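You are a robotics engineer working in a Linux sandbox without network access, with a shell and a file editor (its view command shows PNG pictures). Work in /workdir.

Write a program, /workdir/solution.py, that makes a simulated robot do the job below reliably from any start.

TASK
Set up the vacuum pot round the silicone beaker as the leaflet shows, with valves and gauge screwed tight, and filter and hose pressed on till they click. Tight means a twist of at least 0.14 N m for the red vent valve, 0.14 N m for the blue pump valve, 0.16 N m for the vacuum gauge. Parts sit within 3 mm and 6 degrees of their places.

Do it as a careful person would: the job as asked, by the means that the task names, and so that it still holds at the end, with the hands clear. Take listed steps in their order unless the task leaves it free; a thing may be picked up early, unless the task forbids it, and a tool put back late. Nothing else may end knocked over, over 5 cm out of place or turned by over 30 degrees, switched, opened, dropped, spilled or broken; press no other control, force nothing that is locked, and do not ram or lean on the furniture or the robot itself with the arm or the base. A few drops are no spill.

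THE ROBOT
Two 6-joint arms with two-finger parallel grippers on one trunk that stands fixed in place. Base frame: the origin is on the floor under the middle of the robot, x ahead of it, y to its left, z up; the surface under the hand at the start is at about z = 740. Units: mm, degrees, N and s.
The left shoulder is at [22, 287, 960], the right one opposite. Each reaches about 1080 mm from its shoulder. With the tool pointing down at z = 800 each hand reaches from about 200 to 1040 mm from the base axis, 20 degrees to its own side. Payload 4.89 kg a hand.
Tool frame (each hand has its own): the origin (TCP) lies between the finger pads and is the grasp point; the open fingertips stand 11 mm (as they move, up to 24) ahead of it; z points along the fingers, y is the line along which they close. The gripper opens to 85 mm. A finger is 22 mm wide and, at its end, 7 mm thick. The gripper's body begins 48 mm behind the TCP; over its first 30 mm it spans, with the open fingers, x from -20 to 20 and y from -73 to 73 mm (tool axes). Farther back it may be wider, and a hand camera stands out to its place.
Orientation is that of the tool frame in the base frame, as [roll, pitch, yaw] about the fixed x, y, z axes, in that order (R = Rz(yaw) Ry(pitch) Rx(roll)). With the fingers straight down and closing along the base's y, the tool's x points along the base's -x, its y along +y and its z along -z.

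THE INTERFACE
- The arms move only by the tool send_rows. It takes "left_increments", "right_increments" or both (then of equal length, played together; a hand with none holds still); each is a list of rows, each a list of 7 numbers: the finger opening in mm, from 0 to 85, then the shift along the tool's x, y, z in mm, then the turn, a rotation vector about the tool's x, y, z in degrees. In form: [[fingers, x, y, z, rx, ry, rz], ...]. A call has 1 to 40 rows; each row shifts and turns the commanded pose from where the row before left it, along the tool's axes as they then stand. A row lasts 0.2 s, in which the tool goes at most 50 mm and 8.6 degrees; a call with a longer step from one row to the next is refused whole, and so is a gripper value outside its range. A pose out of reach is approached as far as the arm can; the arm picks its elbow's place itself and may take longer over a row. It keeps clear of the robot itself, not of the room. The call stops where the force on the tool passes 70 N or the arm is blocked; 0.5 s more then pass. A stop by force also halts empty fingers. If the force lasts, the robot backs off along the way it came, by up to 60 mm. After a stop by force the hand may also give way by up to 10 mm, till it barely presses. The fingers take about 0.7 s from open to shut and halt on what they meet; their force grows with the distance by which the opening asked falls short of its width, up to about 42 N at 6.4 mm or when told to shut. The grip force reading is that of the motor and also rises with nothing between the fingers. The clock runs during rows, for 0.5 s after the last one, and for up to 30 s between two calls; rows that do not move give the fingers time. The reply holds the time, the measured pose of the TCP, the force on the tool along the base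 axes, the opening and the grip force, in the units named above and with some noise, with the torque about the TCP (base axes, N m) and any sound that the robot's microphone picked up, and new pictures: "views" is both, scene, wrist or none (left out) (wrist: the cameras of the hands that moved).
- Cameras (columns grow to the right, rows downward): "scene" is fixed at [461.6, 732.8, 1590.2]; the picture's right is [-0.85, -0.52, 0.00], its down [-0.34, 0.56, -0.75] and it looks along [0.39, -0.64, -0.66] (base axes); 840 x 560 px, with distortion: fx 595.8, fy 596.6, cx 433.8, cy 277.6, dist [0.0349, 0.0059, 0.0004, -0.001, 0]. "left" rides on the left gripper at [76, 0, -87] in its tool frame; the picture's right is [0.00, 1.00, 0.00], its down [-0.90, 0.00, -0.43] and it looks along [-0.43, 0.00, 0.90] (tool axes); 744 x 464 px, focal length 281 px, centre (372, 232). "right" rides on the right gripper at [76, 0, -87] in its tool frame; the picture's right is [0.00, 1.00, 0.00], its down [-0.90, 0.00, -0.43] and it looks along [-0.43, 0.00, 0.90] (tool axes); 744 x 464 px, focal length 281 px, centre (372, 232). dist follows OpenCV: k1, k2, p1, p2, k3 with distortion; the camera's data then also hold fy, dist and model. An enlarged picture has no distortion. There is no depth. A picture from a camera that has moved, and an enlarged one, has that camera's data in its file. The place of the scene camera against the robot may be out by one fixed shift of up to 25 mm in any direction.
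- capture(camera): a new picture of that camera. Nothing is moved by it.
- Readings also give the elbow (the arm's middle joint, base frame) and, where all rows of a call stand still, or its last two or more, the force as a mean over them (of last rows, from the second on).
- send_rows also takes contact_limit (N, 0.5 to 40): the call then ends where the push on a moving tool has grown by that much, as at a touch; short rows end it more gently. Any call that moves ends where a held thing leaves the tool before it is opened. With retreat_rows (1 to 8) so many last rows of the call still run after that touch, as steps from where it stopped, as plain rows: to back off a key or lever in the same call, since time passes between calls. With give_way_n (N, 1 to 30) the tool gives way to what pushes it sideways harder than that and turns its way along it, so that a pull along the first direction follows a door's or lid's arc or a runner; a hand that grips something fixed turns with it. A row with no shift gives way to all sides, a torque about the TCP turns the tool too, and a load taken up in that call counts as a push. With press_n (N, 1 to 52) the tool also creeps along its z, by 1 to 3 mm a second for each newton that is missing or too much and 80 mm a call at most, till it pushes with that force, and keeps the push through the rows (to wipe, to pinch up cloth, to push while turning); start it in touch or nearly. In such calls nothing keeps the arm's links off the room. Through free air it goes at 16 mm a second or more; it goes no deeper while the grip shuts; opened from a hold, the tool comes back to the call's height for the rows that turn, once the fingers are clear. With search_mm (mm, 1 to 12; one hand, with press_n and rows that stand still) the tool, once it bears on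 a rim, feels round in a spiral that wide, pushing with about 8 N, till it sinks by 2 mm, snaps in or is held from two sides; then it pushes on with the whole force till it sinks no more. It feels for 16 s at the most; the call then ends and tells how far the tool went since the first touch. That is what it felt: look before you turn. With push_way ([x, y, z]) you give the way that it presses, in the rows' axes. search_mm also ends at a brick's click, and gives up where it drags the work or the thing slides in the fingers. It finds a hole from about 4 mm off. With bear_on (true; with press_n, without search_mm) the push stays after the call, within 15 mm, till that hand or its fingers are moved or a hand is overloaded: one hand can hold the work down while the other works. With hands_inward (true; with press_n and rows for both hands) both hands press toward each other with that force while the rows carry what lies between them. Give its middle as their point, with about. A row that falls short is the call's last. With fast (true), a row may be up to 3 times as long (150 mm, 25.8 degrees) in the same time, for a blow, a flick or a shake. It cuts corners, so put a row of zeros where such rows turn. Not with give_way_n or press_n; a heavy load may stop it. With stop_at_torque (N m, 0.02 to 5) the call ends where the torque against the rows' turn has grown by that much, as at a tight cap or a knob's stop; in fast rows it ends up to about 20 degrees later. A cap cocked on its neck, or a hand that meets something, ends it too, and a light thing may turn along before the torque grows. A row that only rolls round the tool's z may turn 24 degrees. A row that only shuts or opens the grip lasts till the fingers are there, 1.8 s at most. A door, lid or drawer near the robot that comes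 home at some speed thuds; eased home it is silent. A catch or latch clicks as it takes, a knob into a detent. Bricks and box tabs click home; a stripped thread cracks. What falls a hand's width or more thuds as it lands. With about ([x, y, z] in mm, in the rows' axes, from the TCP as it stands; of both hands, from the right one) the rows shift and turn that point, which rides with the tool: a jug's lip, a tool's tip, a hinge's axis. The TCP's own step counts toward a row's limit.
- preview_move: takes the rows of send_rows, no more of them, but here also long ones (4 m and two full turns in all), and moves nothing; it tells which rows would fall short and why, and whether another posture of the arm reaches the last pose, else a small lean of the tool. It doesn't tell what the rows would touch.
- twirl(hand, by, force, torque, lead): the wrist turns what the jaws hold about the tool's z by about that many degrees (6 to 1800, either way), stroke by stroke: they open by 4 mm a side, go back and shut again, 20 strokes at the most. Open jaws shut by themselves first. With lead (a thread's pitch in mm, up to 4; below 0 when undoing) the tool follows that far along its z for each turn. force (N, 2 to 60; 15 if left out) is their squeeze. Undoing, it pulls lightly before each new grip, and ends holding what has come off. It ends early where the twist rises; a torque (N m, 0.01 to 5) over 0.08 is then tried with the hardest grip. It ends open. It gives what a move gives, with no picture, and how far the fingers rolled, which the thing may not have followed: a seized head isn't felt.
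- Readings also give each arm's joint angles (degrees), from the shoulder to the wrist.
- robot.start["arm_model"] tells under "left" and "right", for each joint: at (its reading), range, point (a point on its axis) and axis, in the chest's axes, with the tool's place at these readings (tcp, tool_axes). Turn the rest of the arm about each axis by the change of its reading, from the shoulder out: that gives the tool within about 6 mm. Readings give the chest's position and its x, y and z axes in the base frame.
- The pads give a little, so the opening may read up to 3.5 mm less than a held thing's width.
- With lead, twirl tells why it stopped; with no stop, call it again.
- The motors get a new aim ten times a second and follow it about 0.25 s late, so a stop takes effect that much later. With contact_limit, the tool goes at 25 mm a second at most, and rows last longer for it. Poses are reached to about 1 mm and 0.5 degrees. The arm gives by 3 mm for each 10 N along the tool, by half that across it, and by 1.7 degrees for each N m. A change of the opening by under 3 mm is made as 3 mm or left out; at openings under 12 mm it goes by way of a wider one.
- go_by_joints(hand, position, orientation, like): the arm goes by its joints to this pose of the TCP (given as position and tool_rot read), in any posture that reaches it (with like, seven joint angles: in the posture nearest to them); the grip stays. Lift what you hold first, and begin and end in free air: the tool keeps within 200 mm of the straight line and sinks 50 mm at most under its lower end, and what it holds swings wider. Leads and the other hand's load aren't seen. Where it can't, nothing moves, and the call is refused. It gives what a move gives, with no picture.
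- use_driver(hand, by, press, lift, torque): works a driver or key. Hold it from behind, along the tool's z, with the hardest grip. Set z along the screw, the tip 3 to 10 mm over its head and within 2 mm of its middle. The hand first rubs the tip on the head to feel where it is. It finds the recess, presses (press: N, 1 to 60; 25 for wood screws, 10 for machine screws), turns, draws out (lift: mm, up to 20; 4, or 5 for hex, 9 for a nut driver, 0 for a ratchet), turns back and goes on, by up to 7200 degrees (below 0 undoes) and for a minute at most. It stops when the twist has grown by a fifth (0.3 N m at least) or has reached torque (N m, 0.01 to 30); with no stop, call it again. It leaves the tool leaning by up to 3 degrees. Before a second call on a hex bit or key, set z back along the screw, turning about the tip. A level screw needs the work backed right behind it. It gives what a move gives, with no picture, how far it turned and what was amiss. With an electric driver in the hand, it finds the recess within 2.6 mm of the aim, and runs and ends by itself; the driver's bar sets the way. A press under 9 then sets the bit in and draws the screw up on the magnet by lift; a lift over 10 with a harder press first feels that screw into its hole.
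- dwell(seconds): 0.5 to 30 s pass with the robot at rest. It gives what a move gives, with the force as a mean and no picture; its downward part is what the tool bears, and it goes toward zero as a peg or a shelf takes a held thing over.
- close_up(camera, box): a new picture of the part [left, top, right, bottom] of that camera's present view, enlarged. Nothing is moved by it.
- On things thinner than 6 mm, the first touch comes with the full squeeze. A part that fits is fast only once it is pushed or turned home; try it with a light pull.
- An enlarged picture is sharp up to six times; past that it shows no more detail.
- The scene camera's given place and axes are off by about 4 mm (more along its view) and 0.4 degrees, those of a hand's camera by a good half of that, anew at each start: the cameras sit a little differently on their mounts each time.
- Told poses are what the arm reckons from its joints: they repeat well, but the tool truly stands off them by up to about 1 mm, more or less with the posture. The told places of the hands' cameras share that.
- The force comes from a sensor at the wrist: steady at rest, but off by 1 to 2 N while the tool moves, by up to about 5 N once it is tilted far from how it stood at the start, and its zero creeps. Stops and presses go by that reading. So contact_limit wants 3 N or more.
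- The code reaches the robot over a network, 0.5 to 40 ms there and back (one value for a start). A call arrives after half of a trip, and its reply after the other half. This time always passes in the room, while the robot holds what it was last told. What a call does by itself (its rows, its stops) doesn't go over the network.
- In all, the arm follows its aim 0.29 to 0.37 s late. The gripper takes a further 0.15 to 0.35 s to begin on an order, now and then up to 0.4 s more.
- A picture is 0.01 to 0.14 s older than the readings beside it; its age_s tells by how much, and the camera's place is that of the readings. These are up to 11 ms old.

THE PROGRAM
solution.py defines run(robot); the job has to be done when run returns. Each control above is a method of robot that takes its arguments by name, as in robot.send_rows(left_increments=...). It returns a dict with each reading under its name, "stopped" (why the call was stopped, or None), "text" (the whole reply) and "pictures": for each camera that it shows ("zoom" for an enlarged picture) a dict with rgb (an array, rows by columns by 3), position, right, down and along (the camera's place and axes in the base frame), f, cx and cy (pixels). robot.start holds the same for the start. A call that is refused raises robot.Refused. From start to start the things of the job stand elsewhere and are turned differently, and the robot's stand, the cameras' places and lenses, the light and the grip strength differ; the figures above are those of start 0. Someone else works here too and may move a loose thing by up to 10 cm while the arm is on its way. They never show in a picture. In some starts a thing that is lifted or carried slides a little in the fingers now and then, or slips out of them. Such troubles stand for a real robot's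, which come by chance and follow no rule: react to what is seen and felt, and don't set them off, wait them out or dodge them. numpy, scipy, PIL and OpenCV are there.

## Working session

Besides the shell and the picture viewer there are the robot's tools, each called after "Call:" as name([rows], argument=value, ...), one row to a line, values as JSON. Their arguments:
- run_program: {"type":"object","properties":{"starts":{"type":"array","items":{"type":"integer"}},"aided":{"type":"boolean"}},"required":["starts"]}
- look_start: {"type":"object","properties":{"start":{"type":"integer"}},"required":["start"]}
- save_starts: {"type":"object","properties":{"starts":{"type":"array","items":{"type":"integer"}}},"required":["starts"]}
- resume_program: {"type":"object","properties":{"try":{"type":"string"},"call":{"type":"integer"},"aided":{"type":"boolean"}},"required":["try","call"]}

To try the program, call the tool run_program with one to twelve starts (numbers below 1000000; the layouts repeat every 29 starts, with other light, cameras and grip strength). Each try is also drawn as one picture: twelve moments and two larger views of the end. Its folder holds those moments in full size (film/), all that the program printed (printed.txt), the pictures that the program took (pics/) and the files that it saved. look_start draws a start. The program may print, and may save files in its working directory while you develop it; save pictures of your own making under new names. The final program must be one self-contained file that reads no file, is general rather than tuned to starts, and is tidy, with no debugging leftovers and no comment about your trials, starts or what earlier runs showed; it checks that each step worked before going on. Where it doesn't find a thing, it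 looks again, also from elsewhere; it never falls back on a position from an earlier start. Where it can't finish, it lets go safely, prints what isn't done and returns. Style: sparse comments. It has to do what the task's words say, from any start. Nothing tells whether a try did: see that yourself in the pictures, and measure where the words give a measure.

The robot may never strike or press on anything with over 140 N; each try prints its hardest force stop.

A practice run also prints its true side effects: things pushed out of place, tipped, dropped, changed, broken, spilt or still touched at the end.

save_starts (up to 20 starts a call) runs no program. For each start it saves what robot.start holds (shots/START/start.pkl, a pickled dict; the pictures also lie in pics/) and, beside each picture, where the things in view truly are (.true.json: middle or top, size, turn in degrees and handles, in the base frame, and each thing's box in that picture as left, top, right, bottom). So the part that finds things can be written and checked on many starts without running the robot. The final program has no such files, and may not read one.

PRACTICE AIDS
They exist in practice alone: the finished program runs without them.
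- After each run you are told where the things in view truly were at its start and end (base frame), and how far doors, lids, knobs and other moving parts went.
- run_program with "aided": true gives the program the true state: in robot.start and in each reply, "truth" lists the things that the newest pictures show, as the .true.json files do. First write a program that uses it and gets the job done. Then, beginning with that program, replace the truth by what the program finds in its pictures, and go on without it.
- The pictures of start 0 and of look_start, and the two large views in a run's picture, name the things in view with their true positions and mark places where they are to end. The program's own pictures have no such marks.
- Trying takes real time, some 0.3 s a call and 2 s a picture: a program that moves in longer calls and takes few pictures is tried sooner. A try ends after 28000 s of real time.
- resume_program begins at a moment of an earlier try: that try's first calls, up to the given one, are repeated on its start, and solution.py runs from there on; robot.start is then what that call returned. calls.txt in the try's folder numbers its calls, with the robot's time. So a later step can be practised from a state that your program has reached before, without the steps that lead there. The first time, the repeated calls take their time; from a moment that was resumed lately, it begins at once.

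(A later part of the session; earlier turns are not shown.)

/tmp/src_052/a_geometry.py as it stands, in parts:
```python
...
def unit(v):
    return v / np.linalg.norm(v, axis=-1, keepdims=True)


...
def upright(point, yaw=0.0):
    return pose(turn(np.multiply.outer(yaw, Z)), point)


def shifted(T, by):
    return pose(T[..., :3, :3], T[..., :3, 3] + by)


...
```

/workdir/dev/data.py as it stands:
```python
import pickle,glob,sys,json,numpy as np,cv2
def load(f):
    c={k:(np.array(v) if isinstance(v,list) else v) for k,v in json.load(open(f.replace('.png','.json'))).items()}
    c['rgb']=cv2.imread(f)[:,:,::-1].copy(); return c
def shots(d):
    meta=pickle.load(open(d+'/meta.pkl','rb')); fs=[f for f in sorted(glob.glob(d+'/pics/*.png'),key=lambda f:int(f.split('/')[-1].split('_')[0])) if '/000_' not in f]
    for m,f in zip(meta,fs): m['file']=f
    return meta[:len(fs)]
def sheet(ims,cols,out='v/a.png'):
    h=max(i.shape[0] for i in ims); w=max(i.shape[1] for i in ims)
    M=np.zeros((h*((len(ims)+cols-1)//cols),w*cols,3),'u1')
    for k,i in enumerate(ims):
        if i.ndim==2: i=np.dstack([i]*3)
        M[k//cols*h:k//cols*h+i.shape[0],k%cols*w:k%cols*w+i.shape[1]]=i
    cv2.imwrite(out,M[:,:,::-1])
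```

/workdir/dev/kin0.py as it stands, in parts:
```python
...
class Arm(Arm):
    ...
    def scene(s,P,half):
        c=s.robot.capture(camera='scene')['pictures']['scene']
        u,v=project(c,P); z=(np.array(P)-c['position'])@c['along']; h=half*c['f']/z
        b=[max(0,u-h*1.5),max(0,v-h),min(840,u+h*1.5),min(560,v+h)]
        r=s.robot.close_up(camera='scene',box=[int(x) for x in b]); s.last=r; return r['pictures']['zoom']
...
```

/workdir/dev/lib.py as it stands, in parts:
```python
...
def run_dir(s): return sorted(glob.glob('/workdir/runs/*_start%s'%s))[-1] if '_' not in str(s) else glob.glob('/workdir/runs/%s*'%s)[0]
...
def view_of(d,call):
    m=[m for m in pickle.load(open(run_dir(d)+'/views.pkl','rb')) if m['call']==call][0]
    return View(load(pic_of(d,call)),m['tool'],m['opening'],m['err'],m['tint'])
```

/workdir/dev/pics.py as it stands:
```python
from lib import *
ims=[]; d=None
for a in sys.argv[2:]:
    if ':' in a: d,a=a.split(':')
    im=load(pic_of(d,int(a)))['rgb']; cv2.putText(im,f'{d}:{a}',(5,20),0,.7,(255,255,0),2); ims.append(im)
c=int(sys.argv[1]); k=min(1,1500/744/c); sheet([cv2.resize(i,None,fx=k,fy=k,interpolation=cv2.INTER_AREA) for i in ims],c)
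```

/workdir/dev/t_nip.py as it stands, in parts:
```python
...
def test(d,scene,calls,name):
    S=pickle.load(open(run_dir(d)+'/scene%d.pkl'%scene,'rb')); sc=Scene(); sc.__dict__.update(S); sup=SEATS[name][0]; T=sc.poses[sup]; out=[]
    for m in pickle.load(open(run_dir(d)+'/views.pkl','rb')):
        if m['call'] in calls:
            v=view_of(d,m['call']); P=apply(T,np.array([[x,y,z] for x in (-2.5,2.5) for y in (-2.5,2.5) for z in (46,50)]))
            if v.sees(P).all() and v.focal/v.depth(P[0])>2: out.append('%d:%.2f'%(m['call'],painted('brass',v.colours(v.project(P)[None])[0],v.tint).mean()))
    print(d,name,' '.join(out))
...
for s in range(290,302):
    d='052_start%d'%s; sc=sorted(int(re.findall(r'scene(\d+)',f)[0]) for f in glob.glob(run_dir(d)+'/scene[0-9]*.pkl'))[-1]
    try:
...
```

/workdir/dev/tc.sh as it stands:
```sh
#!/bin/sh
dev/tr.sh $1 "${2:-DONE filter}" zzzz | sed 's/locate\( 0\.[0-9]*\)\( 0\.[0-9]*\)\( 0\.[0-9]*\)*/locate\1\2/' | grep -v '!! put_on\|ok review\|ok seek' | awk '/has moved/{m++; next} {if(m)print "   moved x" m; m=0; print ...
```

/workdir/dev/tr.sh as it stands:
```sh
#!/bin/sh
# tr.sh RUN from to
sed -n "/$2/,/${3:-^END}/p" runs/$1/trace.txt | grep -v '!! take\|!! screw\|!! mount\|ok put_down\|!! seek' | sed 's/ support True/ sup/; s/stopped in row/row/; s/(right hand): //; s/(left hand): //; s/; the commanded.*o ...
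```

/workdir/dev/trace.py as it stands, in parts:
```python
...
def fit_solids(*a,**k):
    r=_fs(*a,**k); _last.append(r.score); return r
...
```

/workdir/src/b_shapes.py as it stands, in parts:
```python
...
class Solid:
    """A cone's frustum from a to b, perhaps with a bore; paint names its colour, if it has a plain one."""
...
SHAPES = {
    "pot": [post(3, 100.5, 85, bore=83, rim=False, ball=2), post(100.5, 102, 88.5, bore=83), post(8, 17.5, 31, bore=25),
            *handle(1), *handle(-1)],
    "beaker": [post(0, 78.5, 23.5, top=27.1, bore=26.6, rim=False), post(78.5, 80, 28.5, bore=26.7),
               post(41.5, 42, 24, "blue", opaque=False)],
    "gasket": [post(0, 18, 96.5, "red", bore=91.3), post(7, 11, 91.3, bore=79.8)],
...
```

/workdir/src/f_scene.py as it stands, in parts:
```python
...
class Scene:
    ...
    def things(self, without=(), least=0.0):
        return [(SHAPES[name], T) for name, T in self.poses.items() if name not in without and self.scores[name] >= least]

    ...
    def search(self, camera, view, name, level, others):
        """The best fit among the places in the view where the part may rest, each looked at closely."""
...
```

View /workdir/v/a.png

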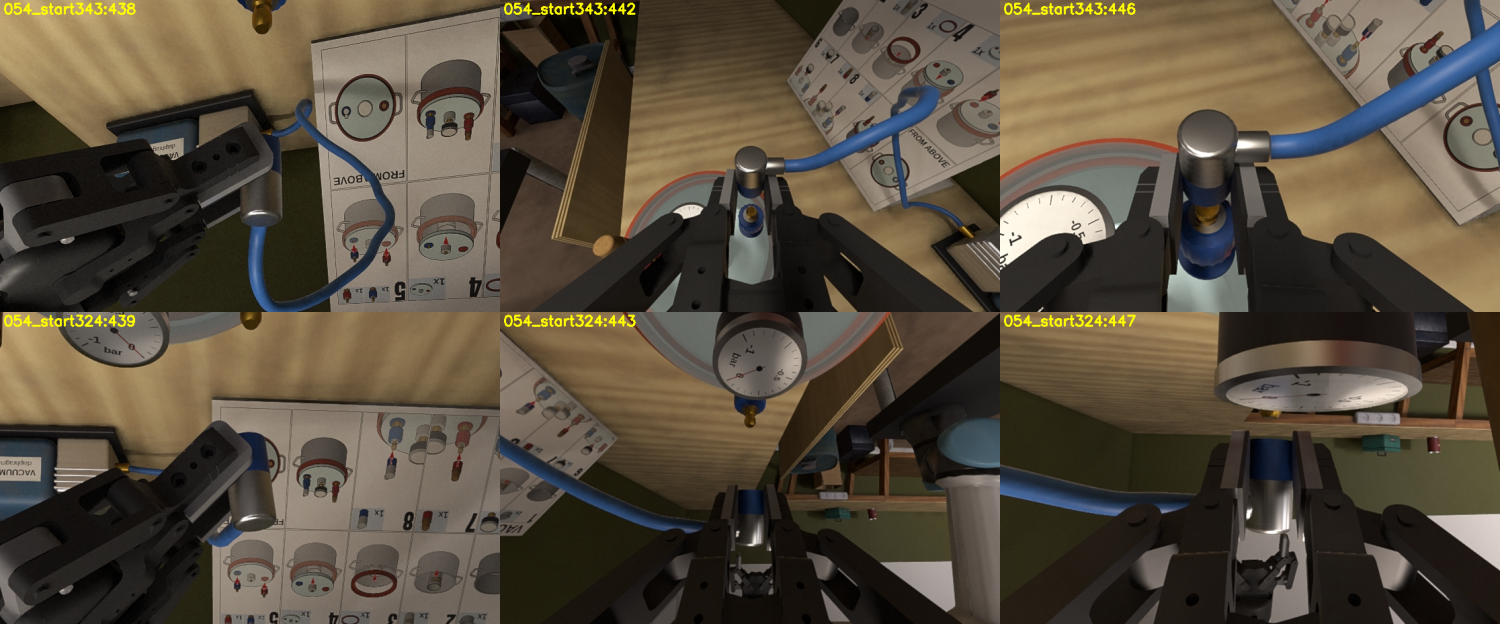

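```bash
cd /workdir; cat > dev/t_push.py <<'E'
import glob,re,sys
for f in sorted(sum((glob.glob('/workdir/runs/%s_*/trace.txt'%r) for r in sys.argv[2:]),[])):
    L=open(f).read().split('\n'); R={int(l.split()[0]):l for l in open(f.replace('trace','rows')) if l[0].isdigit()}
    cur=None; lean=''
    for k,l in enumerate(L):
        m=re.search(r'PLAN (filter|coupler).*place lean (\d+)',l)
        if m: cur,lean=m.groups()
        if 'pushed' in l and cur==sys.argv[1]:
            n=int(l[1:].split()[0]); o=[]; f0=None
            lo=[int(x[1:].split()[0]) for x in L[:k] if ' lower ' in x][-1]
            for c in range(lo-1,n+1):
                if c in R:
                    v=[list(map(float,x.replace(',',' ').split())) for x in re.findall(r'\[([^\]]*)\]',R[c])]
                    if f0 is None: f0=v[3]; p0=v[1]; continue
                    if R[c].split()[2]!='1': o.append('%.1f/%.0f(%.0f)'%(v[1][2]-p0[2],v[3][2]-f0[2],((v[3][0]-f0[0])**2+(v[3][1]-f0[1])**2)**.5))
            sn=[re.search(r'F \[([^\]]*)\]',x).group(1).split()[2] for x in L[k:k+8] if 'snap' in x]
            print(f.split('/')[-2][:3],f.split('/')[-2][9:],'lean',lean,l.split()[3],' '.join(o),'snap',sn,'g',R[lo].split()[-1],'OFF' if any('come off' in x for x in L[k:k+8]) else '')
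E
python dev/t_push.py coupler 049 052 054; python dev/t_push.py filter 052 054
```

```text
049 244 lean 66 False -6.6/0(1) -15.6/2(2) -17.5/13(4) snap ['26.2'] g 30.4 
049 246 lean 48 False -16.9/2(1) -17.0/5(1) -17.3/19(0) snap ['27.6'] g 37.9 
049 247 lean 59 False -8.4/-0(0) -16.9/4(1) -17.9/22(2) snap ['29.1'] g 34.1 
049 249 lean 21 False -15.6/0(1) -17.4/4(0) -17.6/18(0) snap [] g 44.8 OFF
049 250 lean 60 True -8.7/-1(1) -17.9/5(1) -19.0/24(0) snap [] g 39.0 
049 253 lean 60 False -12.4/2(1) -13.4/3(0) -22.4/23(11) snap [] g 33.1 OFF
049 253 lean 30 False -6.4/1(1) -14.1/2(4) -15.7/14(4) snap [] g 32.7 
049 253 lean 30 False -8.5/1(2) -14.5/5(1) -15.8/16(5) snap [] g 32.3 
049 254 lean 45 False -17.1/1(1) -18.8/3(1) -18.9/6(2) snap [] g 33.8 OFF
049 254 lean 75 False -11.2/0(0) -21.7/1(1) -23.5/21(2) snap [] g 34.0 OFF
049 255 lean 56 False -7.1/0(2) -15.4/3(5) -16.3/19(8) snap ['26.7'] g 33.8 
049 258 lean 45 False -12.1/1(1) -12.3/5(1) -14.5/20(4) snap ['26.7'] g 32.6 
049 283 lean 45 False -8.2/0(1) -15.3/1(2) -23.6/10(7) snap [] g 32.4 OFF
049 283 lean 75 False -15.7/0(0) -22.3/0(2) -22.3/1(0) snap [] g 33.3 OFF
052 290 lean 44 False -9.1/1(1) -16.8/6(1) -17.3/20(1) -16.6/3(1) snap ['26.4'] g 28.8 
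052 291 lean 15 False -17.7/1(1) -18.0/20(2) -17.5/0(1) snap ['27.9'] g 38.8 
052 292 lean 60 False -17.4/1(1) -18.0/16(1) -16.7/-0(1) snap ['29.6'] g 41.0 
052 293 lean 51 False -6.9/0(1) -12.2/2(2) -13.4/20(1) -13.5/-3(1) snap [] g 28.1 OFF
052 294 lean 45 False -8.0/0(1) -15.2/1(0) -16.2/17(2) -14.2/0(0) snap ['26.7'] g 38.8 
052 296 lean 44 False -17.0/2(0) -17.3/9(1) -21.4/18(6) -20.7/1(5) snap ['24.1'] g 34.5 
052 297 lean 45 False -10.1/-0(1) -16.9/7(2) -18.3/23(3) -17.3/-0(1) snap ['30.6'] g 36.9 
052 298 lean 75 False -16.9/0(1) -18.5/7(1) -21.4/22(1) -19.8/0(2) snap ['28.2'] g 29.7 
052 299 lean 45 False -7.8/2(4) -11.5/1(1) -12.5/2(1) snap [] g 33.6 
052 299 lean 15 False -8.2/-0(2) -13.4/-0(1) -17.3/13(0) -15.5/0(0) snap ['27.3'] g 34.2 
052 300 lean 45 False -5.6/2(1) -7.8/-1(1) -16.2/15(1) -15.9/-1(4) snap ['27.4'] g 35.9 
052 301 lean 66 False -7.0/1(2) -16.1/4(1) -17.0/21(0) -16.3/-1(1) snap ['28.3'] g 41.5 
054 322 lean 51 True -8.3/1(2) -17.9/6(1) -19.3/21(0) snap [] g 28.6 
054 324 lean 45 False -7.9/0(1) -17.4/5(1) -17.8/23(1) -16.6/0(0) snap [] g 30.4 OFF
054 324 lean 47 True -16.9/2(0) -17.2/9(1) -18.8/27(1) snap [] g 30.7 
054 332 lean 48 False -7.8/0(1) -17.8/9(2) -18.1/26(1) -17.0/1(1) snap ['29.1'] g 37.6 
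054 333 lean 63 False -17.1/1(1) -17.2/6(1) -19.7/22(1) -19.3/1(2) snap ['28.7'] g 32.9 
054 334 lean 0 False -17.1/1(1) -17.2/4(2) -17.7/20(1) -17.2/0(1) snap ['26.'] g 38.9 
054 335 lean 44 False -17.1/2(0) -17.6/17(2) -16.5/1(0) snap ['25.9'] g 30.4 
054 336 lean 21 True -17.1/2(1) -17.2/6(1) -19.2/25(1) snap [] g 32.2 
054 338 lean 48 False -8.6/-0(1) -16.4/5(1) -17.4/19(1) -16.9/-2(3) snap ['31.1'] g 29.8 
054 339 lean 45 False -16.8/2(0) -16.9/5(0) -17.8/19(2) -17.0/0(1) snap ['28.8'] g 38.0 
054 341 lean 67 False -6.7/0(1) -17.2/3(3) -17.7/21(3) -16.2/-1(1) snap ['28.5'] g 44.0 
054 343 lean 60 False -6.4/2(1) -7.3/2(1) -22.0/3(2) snap [] g 32.5 OFF
052 290 lean 45 True -7.7/1(1) -17.5/5(0) -19.0/16(4) snap [] g 28.4 
052 291 lean 45 True -7.7/1(1) -17.5/5(4) -18.8/17(3) snap [] g 39.3 
052 292 lean 45 True -17.0/1(1) -17.1/5(1) -18.5/16(4) snap [] g 41.4 
052 293 lean 45 False -16.8/1(1) -15.7/-0(1) -17.6/14(1) -16.5/-0(1) snap ['25.1'] g 27.6 
052 294 lean 45 True -6.8/1(1) -16.8/4(4) -18.5/16(2) snap [] g 39.1 
052 296 lean 75 True -8.4/0(1) -18.1/4(3) -20.5/19(4) snap [] g 34.8 
052 297 lean 75 True -6.3/1(1) -17.3/4(1) -22.8/3(0) snap [] g 36.2 
052 298 lean 45 True -17.1/2(0) -17.3/4(0) -18.6/17(3) snap [] g 29.8 
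052 299 lean 45 True -6.7/2(2) -16.5/4(1) -17.7/16(2) snap [] g 34.0 
052 300 lean 45 True -7.5/1(1) -17.4/8(1) -21.5/20(1) snap [] g 36.1 
052 301 lean 45 True -8.0/1(2) -17.6/4(4) -19.1/18(2) snap [] g 41.3 
054 322 lean 45 False -15.3/1(1) -15.8/17(2) -15.5/-1(1) snap ['29.1'] g 29.2 
054 324 lean 90 True -17.6/1(1) -17.9/10(3) -23.2/23(6) snap [] g 30.6 
054 332 lean 45 True -7.5/-0(2) -8.2/-1(1) -18.7/15(2) snap [] g 37.5 
054 333 lean 44 True -7.0/2(1) -17.3/4(1) -18.8/18(6) snap [] g 32.9 
054 334 lean 45 True -8.0/1(1) -17.5/4(3) -18.1/16(4) -18.6/-2(3) snap [] g 38.9 
054 335 lean 60 True -16.8/2(1) -18.5/16(4) snap [] g 30.8 
054 336 lean 45 True -17.0/2(1) -17.1/5(1) -18.6/17(3) snap [] g 32.4 
054 337 lean 45 True -7.3/1(1) -17.2/6(3) -18.8/18(2) snap [] g 29.1 
054 338 lean 45 True -17.4/2(0) -17.6/5(1) -18.9/19(2) snap [] g 29.3 
054 339 lean 45 True -16.8/2(0) -16.8/4(3) -17.8/18(4) snap [] g 37.9 
054 341 lean 75 True -16.0/-0(1) -17.1/1(2) -19.0/16(2) snap [] g 44.3 
054 343 lean 45 True -8.0/-1(2) -17.0/5(1) -18.6/17(2) snap [] g 33.2 
```

```bash
cd /workdir; for s in 322 337 338; do grep -B14 "LID error" runs/054_start$s/trace.txt | grep "support\|LID" | cut -c1-190; done; echo; bash dev/tc.sh 054_start332 | cut -c1-200 | head -60
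```

```text
[352 686]   support True 0.64 0.51 by [-1.4 -0.1  0.8] seat [ 736.8    9.2 1019.2] lid [736.8   9.2 984.2] yaw 14 tilt 0.0 TRUE [737.0, 10.0] 984.0 y14.0 t0
[399 823]   support True 0.67 by [-4.1 -1.3  0.2] seat [732.7   7.3 882.3] pot [732.7   7.3 874.3] yaw 15 tilt 0.0 TRUE [735.0, 8.0] 878.0 y-166.0 t0
[399 823]   support True 0.64 0.76 by [ 3.8  2.4 -1.7] seat [ 678.1   -5.5 1040. ] red valve [ 678.1   -5.5 1000.3] yaw -1 tilt 0.0 TRUE [679.0, -5.0] 1002.0 y-173.0 t0
[404 832]   support True 0.38 by [ 3.8 -3.6  0.1] seat [736.6   3.8 882.4] pot [736.6   3.8 874.4] yaw 12 tilt 0.0 TRUE [735.0, 8.0] 878.0 y-166.0 t0
[404 832]   support True 0.70 0.69 by [-2.4  1.4  0.4] seat [ 679.    -5.2 1040.5] red valve [ 679.    -5.2 1000.8] yaw -1 tilt 0.0 TRUE [679.0, -5.0] 1002.0 y-173.0 t0
[404 832] LID error [2.3 3.8 0.3]  TRUE [2. 2.] 0.0
[409 844]   support True 0.76 0.66 by [ 0.6  0.8 -1.3] seat [ 679.6   -4.4 1039.2] red valve [679.6  -4.4 999.5] yaw -1 tilt 0.0 TRUE [679.0, -5.0] 1002.0 y-173.0 t0
[418 862]   support True 0.60 by [-3.8  3.8 -0.3] seat [732.8   7.5 882.2] pot [732.8   7.5 874.2] yaw 15 tilt 0.0 TRUE [735.0, 8.0] 878.0 y-166.0 t0
[418 862]   support True 0.69 0.83 by [ 2.2 -0.6  0.8] seat [ 676.2   -7.1 1039.8] red valve [ 676.2   -7.1 1000.1] yaw -1 tilt 0.0 TRUE [677.0, -7.0] 1002.0 y-173.0 t0
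[423 872]   support True 0.39 by [-1.1  0.1  0.1] seat [731.7   7.6 882.2] pot [731.7   7.6 874.2] yaw 14 tilt 0.0 TRUE [735.0, 8.0] 878.0 y-166.0 t0
[423 872]   support True 0.71 0.69 by [ 2.7 -0.7 -0.6] seat [ 677.6   -7.  1039.3] red valve [677.6  -7.  999.6] yaw -1 tilt 0.0 TRUE [677.0, -7.0] 1002.0 y-173.0 t0
[423 872] LID error [ 3.1  0.1 -0.4]  TRUE [0. 0.] 0.0
[328 622]   support True 0.81 0.60 by [-0.3  0.7  0.1] seat [ 737.7   23.2 1018.2] lid [737.7  23.2 983.2] yaw -95 tilt 0.0 TRUE [738.0, 23.0] 984.0 y-95.0 t0
[377 754]   support True 0.57 by [-2.  -0.2  0.4] seat [736.3  22.7 886. ] pot [736.3  22.7 878. ] yaw 83 tilt 0.0 TRUE [737.0, 23.0] 878.0 y-97.0 t0
[377 754]   support True 0.67 0.62 by [-0.7 -0.6 -0.4] seat [ 741.9   82.6 1040.5] red valve [ 741.9   82.6 1000.8] yaw -0 tilt 0.0 TRUE [742.0, 83.0] 1002.0 y-178.0 t0
[382 762]   support True 0.48 by [-0.5  3.4 -0.1] seat [735.8  26.2 885.9] pot [735.8  26.2 877.9] yaw 84 tilt 0.0 TRUE [737.0, 23.0] 878.0 y-97.0 t0
[382 762]   support True 0.74 0.00 by [ 1.9 -2.7  0.5] seat [ 742.6   83.5 1040.9] red valve [ 742.6   83.5 1001.2] yaw -0 tilt 0.0 TRUE [742.0, 83.0] 1002.0 y-178.0 t0
[382 762] LID error [ 1.1 -1.2  2. ]  TRUE [0. 0.] 2.0
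[387 772]   support True 0.78 0.77 by [-0.  -0.9  0.2] seat [ 742.5   82.6 1041.1] red valve [ 742.5   82.6 1001.4] yaw -0 tilt 0.0 TRUE [742.0, 83.0] 1002.0 y-178.0 t0
[396 790]   support True 0.58 by [ 0.4 -3.2  0.6] seat [736.1  23.  886.5] pot [736.1  23.  878.5] yaw 83 tilt 0.0 TRUE [737.0, 23.0] 878.0 y-97.0 t0
[396 790]   support True 0.66 0.62 by [-0.3  3.6 -1.3] seat [ 744.    83.9 1040.5] red valve [ 744.    83.9 1000.8] yaw -2 tilt 0.0 TRUE [745.0, 84.0] 1002.0 y-179.0 t0
[401 800]   support True 0.44 by [-0.1  0.1 -0. ] seat [736.   23.  886.4] pot [736.   23.  878.4] yaw 83 tilt 0.0 TRUE [737.0, 23.0] 878.0 y-97.0 t0
[401 800]   support True 0.73 0.00 by [0.8 0.4 0.4] seat [ 744.8   84.4 1040.8] red valve [ 744.8   84.4 1001.1] yaw -2 tilt 0.0 TRUE [745.0, 84.0] 1002.0 y-179.0 t0
[401 800] LID error [1.6 1.5 0.5]  TRUE [1. 1.] 1.0
[310 591]   support True 0.64 0.48 by [-0.1 -0.2  0.6] seat [ 706.3   86.6 1018.4] lid [706.3  86.6 983.4] yaw -92 tilt 0.0 TRUE [706.0, 86.0] 984.0 y-92.0 t0
[355 708]   support True 0.58 by [-2.3 -1.4 -0.2] seat [704.4  84.  884.8] pot [704.4  84.  876.8] yaw 86 tilt 0.0 TRUE [705.0, 84.0] 878.0 y-93.0 t0
[355 708]   support True 0.66 0.65 by [2.  1.2 0. ] seat [ 708.5  146.6 1040.5] red valve [ 708.5  146.6 1000.8] yaw -0 tilt 0.0 TRUE [709.0, 146.0] 1002.0 y-175.0 t0
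[360 716]   support True 0.48 by [-0.2  2.4 -0.3] seat [704.1  86.4 884.5] pot [704.1  86.4 876.5] yaw 87 tilt 0.0 TRUE [705.0, 84.0] 878.0 y-93.0 t0
[360 716]   support True 0.77 0.00 by [ 1.4 -2.3  0.6] seat [ 708.8  146.8 1040.8] red valve [ 708.8  146.8 1001.1] yaw -1 tilt 0.0 TRUE [709.0, 146.0] 1002.0 y-175.0 t0
[360 716] LID error [1.6 1.6 0.6]  TRUE [1. 3.] 0.0
[363 720]   support True 0.79 0.79 by [-0.6 -0.3 -0.3] seat [ 708.2  146.5 1040.5] red valve [ 708.2  146.5 1000.8] yaw -0 tilt 0.0 TRUE [709.0, 146.0] 1002.0 y-175.0 t0
[374 743]   support True 0.64 by [ 0.4 -2.2  0. ] seat [704.5  84.2 884.5] pot [704.5  84.2 876.5] yaw 86 tilt 0.0 TRUE [705.0, 84.0] 878.0 y-93.0 t0
[374 743]   support True 0.67 0.65 by [-0.   2.8 -0.3] seat [ 708.3  145.4 1040.2] red valve [ 708.3  145.4 1000.5] yaw -1 tilt 0.0 TRUE [709.0, 145.0] 1002.0 y-176.0 t0
[379 752]   support True 0.48 by [-0.6  2.4 -0.2] seat [704.   86.6 884.3] pot [704.   86.6 876.3] yaw 87 tilt 0.0 TRUE [705.0, 84.0] 878.0 y-93.0 t0
[379 752]   support True 0.76 0.00 by [ 1.4 -2.7  0.5] seat [ 708.6  145.2 1040.5] red valve [ 708.6  145.2 1000.8] yaw -1 tilt 0.0 TRUE [709.0, 145.0] 1002.0 y-176.0 t0
[379 752] LID error [1.  0.3 0.3]  TRUE [0. 1.] 0.0

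[412 835] DONE filter cpu 79
[416 840] locate 0.61 0.60 by [ 0.2 -0.6 -0.1] coupler [ 623.4 -200.6 885.9] yaw -112 tilt 89.7 TRUE [618, -199] 876.0 y-21 t90
[418 840] TANGLED
[418 840] HANDOVER at [ 627.5 -103.2 1024.8] barb 13 taker lean 76 tw 120 lo 1.8 seat barb 1
[418 840] PLAN coupler right 6.5 w 18.7 32 pick lean 30 tw 68 hi place lean 48 tw -72 hi yaw 13
[422 852] locate 0.61 0.61 by [-0.8 -1.2 0.2] coupler [ 622.7 -201.8 886.1] yaw -111 tilt 90.3 TRUE [618, -199] 876.0 y-21 t90
[424 858] > right ['row 1 the held thing left the tool] F [-1.3 -0.3 4. ] w 20.4
[426 860] took 0.56 shown 0.56 [ 0. -0. -0.] 0.0 w 17.9 coupler [ 624.2 -202.7 886.1] yaw -107 tilt 90.5 TRUE [621, -196] 891.0 y-45 t107 F [1.1 0.1 0.1]
[430 870] held 0.37 [-4.5 0. -2.6] 0.0 SLID coupler [ 624.2 -93.3 1024.3] yaw 109 tilt 71.5 TRUE [628, -89] 1008.0 y-157 t88
[430 870] !! hand_over the other hand can't get at the coupler
[432 875] > right ['heard: thud', 'row 5 the held thing left the tool] F [-0.6 -1.7 1. ] w 0.0
[432 875] !! put_down the right arm stopped: row 5 the held thing left the tool; the commanded pose is now the measured one
[455 893] locate 0.63 0.62 by [ 0.6 -1.2 0.4] coupler [ 595.1 -184.8 886.1] yaw 69 tilt 89.6 TRUE [597, -186] 874.0 y160 t89
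[457 893] PLAN coupler right 2.0 w 18.7 32 pick lean 30 tw 69 lo place lean 60 tw -66 hi yaw 1
[470 899] locate 0.45 0.45
[471 908] > right ['row 13 touch'] F [1. 0.1 2.7] w 32.8
[472 910] !! reach something is in the fingers' way
[479 916] locate 0.65 0.65 by [ 2. -1.3 -0.1] coupler [ 590.6 -180.3 885.7] yaw 62 tilt 86.5 TRUE [593, -182] 874.0 y153 t89
[481 916] PLAN coupler right 3.9 w 18.7 25.7 pick lean 46 tw 71 hi place lean 42 tw -79 lo yaw 1
[485 925] locate 0.63 0.63 by [-1. -1.2 1.2] coupler [ 589.3 -181.3 886.9] yaw 63 tilt 86.5 TRUE [593, -182] 874.0 y153 t89
[486 930] > right ['row 18 touch'] F [1.9 2.1 4. ] w 26.0
[487 931] !! reach something is in the fingers' way
[494 941] locate 0.70 0.70 by [ 0.7 -1.4 -0. ] coupler [ 590.9 -184.8 886.5] yaw 62 tilt 86.5 TRUE [593, -186] 874.0 y153 t89
[496 941] PLAN coupler right 4.6 w 18.7 32 pick lean 30 tw 62 lo place lean 56 tw -67 hi yaw 1
[508 947] locate 0.47 0.46
[509 957] > right ['row 14 touch'] F [1.4 1.4 2.2] w 32.8
[510 958] !! reach something is in the fingers' way
[517 965] locate 0.72 0.72 by [ 1.1 -1.6 1. ] coupler [ 589.1 -181.1 888.2] yaw 61 tilt 86.3 TRUE [591, -183] 874.0 y151 t89
[519 965] PLAN coupler right 6.7 w 18.7 25.7 pick lean 46 tw 71 hi place lean 41 tw -79 lo yaw 1
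[523 978] locate 0.62 0.63 by [-1.3 -1. -0.6] coupler [ 587.9 -182.1 887.6] yaw 61 tilt 86.3 TRUE [591, -183] 874.0 y151 t89
[524 982] > right ['row 16 touch'] F [1.4 1.3 2.5] w 25.2
[525 983] !! reach something is in the fingers' way
[532 993] locate 0.69 0.69 by [ 0.5 -1.3 -0.1] coupler [ 590.7 -184. 887.1] yaw 61 tilt 86.7 TRUE [593, -186] 874.0 y152 t89
[534 993] HANDOVER at [ 627.5 -103.2 1024.8] barb 24 taker lean 73 tw 133 lo 2.2 seat barb 1
[534 993] PLAN coupler right 6.7 w 18.7 32 pick lean 30 tw -119 hi place lean 48 tw -59 hi yaw 24
[538 1004] locate 0.67 0.66 by [ 0. -0.2 0.2] coupler [ 590.5 -184.2 887.3] yaw 62 tilt 86.7 TRUE [593, -186] 874.0 y152 t89
[542 1011] took 0.58 shown 0.69 [ 0. -0.1 -0. ] 0.1 w 18.5 coupler [ 591. -184.2 887.3] yaw 61 tilt 86.8 TRUE [593, -185] 903.0 y152 t90 F [-0.1 -0.3 0.4]
[545 1017] held 0.82 [ 0.1 0.4 -0. ] 0.1 coupler [ 619.6 -90.7 1025.1] yaw 121 tilt 68.7 TRUE [623, -90] 1012.0 y-140 t72
[556 1040] held 0.54 [ 1.7 -0.1 1.2] 0.0 SLID coupler [ 618.3 -91.9 1023. ] yaw 120 tilt 68.8 TRUE [620, -92] 1012.0 y-140 t72
[556 1040] ok hand_over None
[560 1051] looks right ['lean 65 tw 180 hi', 'lean 40 tw -75 lo'] across 151
[567 1074] aside 0.64 call 564 by [20.1 -0.1 -3.3] sw 36.6 bare False coupler [ 719.9 -7.9 1118.6] yaw 61 tilt 36.8 TRUE [723, -3] 1105.0 y-28 t36
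[572 1087] held 0.52 [-0.6 0.5 0.5] 1.4 coupler [ 583.5 -197.6 906.1] yaw -30 tilt 0.7 TRUE [590, -201] 905.0 y-120 t1
 [-140.7 -201.2 -162.6]
[581 1104] drift [ 3. -0.6 1.7] [ 0.1 0.2 -0.1]
[601 1120] locate 0.63 0.62 by [ 0.3 -0.1 0.8] coupler [ 614.2 -187.4 886.9] yaw 115 tilt 89.9 TRUE [614, -187] 877.0 y-154 t90
[603 1120] TANGLED
[603 1120] HANDOVER at [ 702.7 -127.6 1024.8] barb 31 taker lean 67 tw 141 hi 1.5 seat barb 1
[603 1120] PLAN coupler right 5.9 w 18.7 32 pick lean 30 tw -65 hi place lean 48 tw -65 hi yaw 31
[607 1128] locate 0.63 0.62 by [-0.2 -0.2 1.2] coupler [ 614. -187.6 888.1] yaw 116 tilt 90.3 TRUE [614, -187] 877.0 y-154 t90
[611 1136] took 0.56 shown 0.56 [ 0. -0. -0.] 0.0 w 18.9 coupler [ 613.6 -187.6 888.1] yaw 116 tilt 90.3 TRUE [614, -187] 907.0 y-154 t90 F [ 0.7 -0.4 0.6]
[614 1142] held 0.78 [0.7 0.3 0.4] 0.1 SLID coupler [ 695. -111.9 1025.5] yaw 116 tilt 71.8 TRUE [696, -113] 1014.0 y-151 t72
[614 1142] !! hand_over the other hand can't get at the coupler
[618 1150] held 0.75 [-0.3 -0.1 -0.2] 0.1 coupler [625.1 -64.4 932.1] yaw 70 tilt 71.9 TRUE [625, -66] 920.0 y164 t72
 [-102.7 -80.5 -146.2]
[626 1164] > right ['heard: thud'] F [ 0. -0.7 1.3] w 85.2
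[633 1169] locate 0.63 0.61 by [ 0.4 -0.2 1. ] coupler [ 588.8 -145.6 886.9] yaw 107 tilt 89.6 TRUE [589, -146] 877.0 y-162 t90
[635 1169] TANGLED
[635 1169] HANDOVER at [ 627.5 -103.2 1024.8] barb 21 taker lean 68 tw 133 hi 1.5 seat barb 1
[635 1169] PLAN coupler right 5.6 w 18.7 32 pick lean 30 tw -73 hi place lean 48 tw -73 hi yaw 21
```

```bash
cd /workdir; cat > dev/t_lid2.py <<'E'
import glob,re,numpy as np
np.set_printoptions(precision=1,suppress=True)
for f in sorted(glob.glob('/workdir/runs/054_*/trace.txt')):
    L=open(f).read().split('\n'); i=[k for k,l in enumerate(L) if 'DONE gauge' in l][0]; o=[]
    V=lambda s:np.array(s.replace(',',' ').split(),float)[:2]
    for k in range(i,len(L)):
        m=re.search(r'support \w+ ([\d.]+) .* pot \[([^\]]*)\].*TRUE \[([^\]]*)\]',L[k])
        if m:
            n=re.search(r'red valve \[([^\]]*)\].*TRUE \[([^\]]*)\]',L[k+1])
            if n: o.append('%s:%s%s'%(L[k][1:4],m.group(1),V(n.group(1))-V(n.group(2))-V(m.group(2))+V(m.group(3))))
    print(f.split('/')[-2],' '.join(o))
E
python dev/t_lid2.py; rm -f v/a.png; python dev/pics.py 3 054_start322:399 054_start322:404 054_start337:377 054_start337:382 054_start338:355 054_start338:360
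```

```text
054_start322 399:0.67[1.4 0.2] 404:0.38[-1.6  4. ] 418:0.60[1.4 0.4] 423:0.39[3.9 0.4]
054_start324 366:0.54[0.  0.9] 371:0.46[ 0.4 -2.4] 385:0.45[ 0.4 -2.7] 390:0.46[ 0.7 -2.6]
054_start332 377:0.51[-0.1 -0.1] 382:0.46[ 1.3 -2.5]
054_start333 485:0.56[-0.3  0.8] 490:0.45[1.1 0.1] 504:0.52[-0.3  0.8] 509:0.45[0.7 0. ]
054_start334 345:0.56[-1.   0.4] 350:0.44[-0.4 -2.6]
054_start335 338:0.56[0.5 0. ] 341:0.50[ 1.  -2.6]
054_start336 374:0.58[-0.1  0.1] 379:0.46[ 0.1 -2.3]
054_start337 377:0.57[ 0.6 -0.1] 382:0.48[ 1.8 -2.7] 396:0.58[-0.1 -0.1] 401:0.44[0.8 0.4]
054_start338 355:0.58[0.1 0.6] 360:0.48[ 0.7 -1.6] 374:0.64[-0.2  0.2] 379:0.48[ 0.6 -2.4]
054_start339 358:0.50[0.1 0.4] 363:0.48[ 1.4 -1.4] 377:0.54[-0.4  0.1] 382:0.44[ 0.6 -1.8]
054_start341 355:0.58[0.1 0.1] 360:0.46[ 0.9 -2. ] 374:0.54[0.7 0.6] 379:0.46[ 1.7 -1.5]
054_start343 382:0.64[0.4 0.8] 385:0.49[-2.5  0.8]
```

View /workdir/v/a.png

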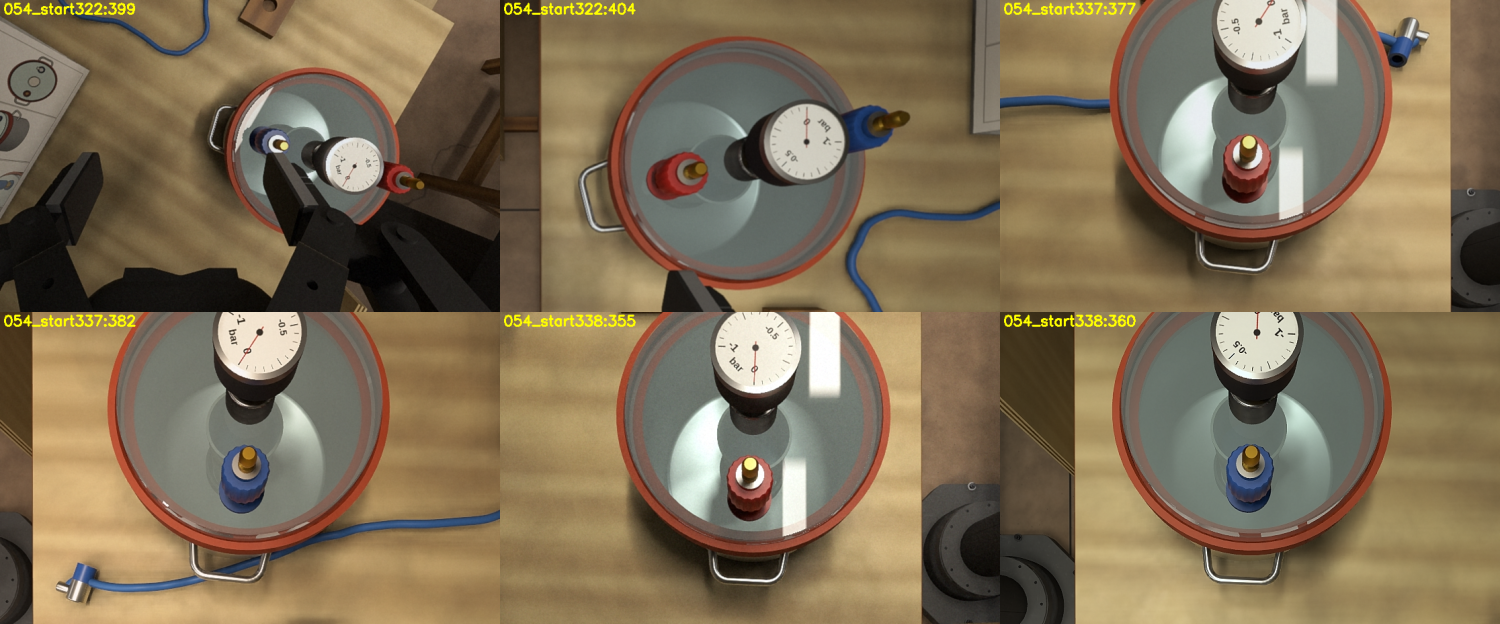

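```bash
cd /workdir; cat > dev/t_lid3.py <<'E'
from lib import *
import re
cases=[]
V=lambda s:np.array(s.replace(',',' ').split(),float)
for f in sorted(glob.glob('/workdir/runs/054_*/trace.txt')):
    d=f.split('/')[-2]; L=open(f).read().split('\n'); i=[k for k,l in enumerate(L) if 'DONE gauge' in l][0]; n=0
    for k in range(i,len(L)):
        m=re.search(r'^\[(\d+).*support \w+ ([\d.]+) .* pot \[([^\]]*)\] yaw (\S+).*TRUE \[([^\]]*)\] \S+ y(\S+)',L[k])
        if m and n<2:
            r=re.search(r'red valve \[([^\]]*)\].*TRUE \[([^\]]*)\]',L[k+1]); n+=1
            call=int(m.group(1)); sc=min((int(re.findall(r'scene(\d+)',g)[0]) for g in glob.glob(run_dir(d)+'/scene[0-9]*.pkl')),key=lambda c:(c<call,abs(c-call)))
            S=Scene(); S.__dict__.update(pickle.load(open(run_dir(d)+'/scene%d.pkl'%sc,'rb')))
            true=V(m.group(5))+(V(r.group(1))[:2]-V(r.group(2)))
            cases.append((n,view_of(d,call),upright(np.r_[true,S.poses['lid'][2,3]-106],float(m.group(4))),S.things(['pot'])))
def hd(side,r,x,h,w):
    bends=np.array([[83,-w-1,h],[x-6,-w,h],[x,-w+7,h],[x,w-7,h],[x-6,w,h],[83,w+1,h]])
    return [Solid(a,b,r,r) for a,b in zip(bends*[side,1,1],bends[1:]*[side,1,1])]
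for r,x,h,w in [(3.3,114,72,26),(2.7,114,72,26),(2.3,114,72,26),(2.7,113.3,72,26),(2.7,114,72,25)]:
    sol=SHAPES['pot'][:3]+hd(1,r,x,h,w)+hd(-1,r,x,h,w); out={1:[],2:[]}
    for n,v,T,o in cases:
        f=fit_solids([v],sol,shifted(T,[1,1,0]),[3,3,1,0,0,3],others=o,pivot=T[:3,3]); u=unit((v.eye-T[:3,3])*[1,1,0]); e=(f.pose-T)[:3,3]
        out[n].append([f.score,e@u,e@np.cross(Z,u),e[2]])
    print(r,x,h,w,*[(np.mean(out[n],0),np.std(out[n],0)[1:3]) for n in (1,2)],flush=True)
E
export OMP_NUM_THREADS=1; python dev/t_lid3.py
```

```text
3.3 114 72 26 (array([ 0.57, -0.42,  0.04,  0.43]), array([0.79, 0.43])) (array([ 0.47, -2.32, -0.27, -0.08]), array([1.04, 0.97]))
2.7 114 72 26 (array([ 0.59, -1.21,  0.02,  0.19]), array([1.26, 0.41])) (array([ 0.5 , -2.46, -0.41,  0.02]), array([1.3 , 1.14]))
2.3 114 72 26 (array([ 0.62, -1.64,  0.04,  0.3 ]), array([1.01, 0.39])) (array([ 0.52, -1.92, -0.49,  0.01]), array([1.07, 0.79]))
2.7 113.3 72 26 (array([ 0.6 , -0.49,  0.04,  0.43]), array([1.3, 0.4])) (array([ 0.5 , -1.88, -0.2 , -0.03]), array([1.29, 1.68]))
2.7 114 72 25 (array([ 0.58, -1.13,  0.02,  0.42]), array([1.29, 0.41])) (array([ 0.48, -1.99, -0.48,  0.1 ]), array([1.32, 0.75]))
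```

```bash
cd /workdir; sed -i 's/^for r,x,h,w in .*/for r,x,h,w in [(2.3,112.2,72,26),(2.0,112.2,72,26),(2.3,112.2,72,25),(2.3,112.2,72,24.3),(2.3,112.2,74,25),(2.5,112.2,72,25),(2.0,112.2,72,25)]:/' dev/t_lid3.py; export OMP_NUM_THREADS=1; python dev/t_lid3.py; cat dev/t_aside.py
```

```text
2.3 112.2 72 26 (array([0.62, 0.33, 0.02, 0.53]), array([0.76, 0.45])) (array([ 0.51, -1.15, -0.64, -0.02]), array([0.57, 0.93]))
2.0 112.2 72 26 (array([ 0.63, -0.04,  0.02,  0.55]), array([0.78, 0.45])) (array([ 0.52, -0.67, -0.54,  0.06]), array([0.92, 0.95]))
2.3 112.2 72 25 (array([ 0.61,  0.34, -0.01,  0.56]), array([0.73, 0.45])) (array([ 0.48, -0.99, -0.21,  0.09]), array([0.92, 1.65]))
2.3 112.2 72 24.3 (array([ 0.6 ,  0.34, -0.01,  0.51]), array([0.76, 0.45])) (array([ 0.47, -1.02,  0.2 , -0.02]), array([0.89, 1.8 ]))
2.3 112.2 74 25 (array([ 0.61,  0.56, -0.03,  0.46]), array([0.7 , 0.46])) (array([ 0.49, -0.88, -0.12,  0.08]), array([0.66, 1.64]))
2.5 112.2 72 25 (array([0.61, 0.66, 0.  , 0.49]), array([0.41, 0.45])) (array([ 0.48, -1.05, -0.16,  0.12]), array([0.82, 1.68]))
2.0 112.2 72 25 (array([0.62, 0.16, 0.01, 0.66]), array([0.6 , 0.45])) (array([ 0.5 , -0.06, -0.59,  0.06]), array([0.96, 1.06]))
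from lib import *
import os
class A: pass
for f in sorted(glob.glob('/workdir/runs/%s*/aside*.pkl'%sys.argv[1]))[int(sys.argv[2])::2]:
    d=f.split('/')[-2]; call=int(f.split('aside')[-1][:-4]); name,tool,w,hw,ih,t=pickle.load(open(f,'rb'))
    v=view_of(d,call); v.tool,v.opening=tool,w; a=A(); a.pose=tool
    h=Held(name,a,Hold(0,0,hw,0),ih,None); t0=time.time(); r=h.fit_aside(v)
    print(d,call,'%.2f tilt %.1f barb %.0f'%(r.score,angle_between(r.pose[:3,2],Z),azimuth(r.pose[:3,0])),apply(r.pose,[5.5,0,17.6]).round(1),'TRUE',t['tilt'],t['yaw']+90,t['centre'],'%.1fs'%(time.time()-t0))
```

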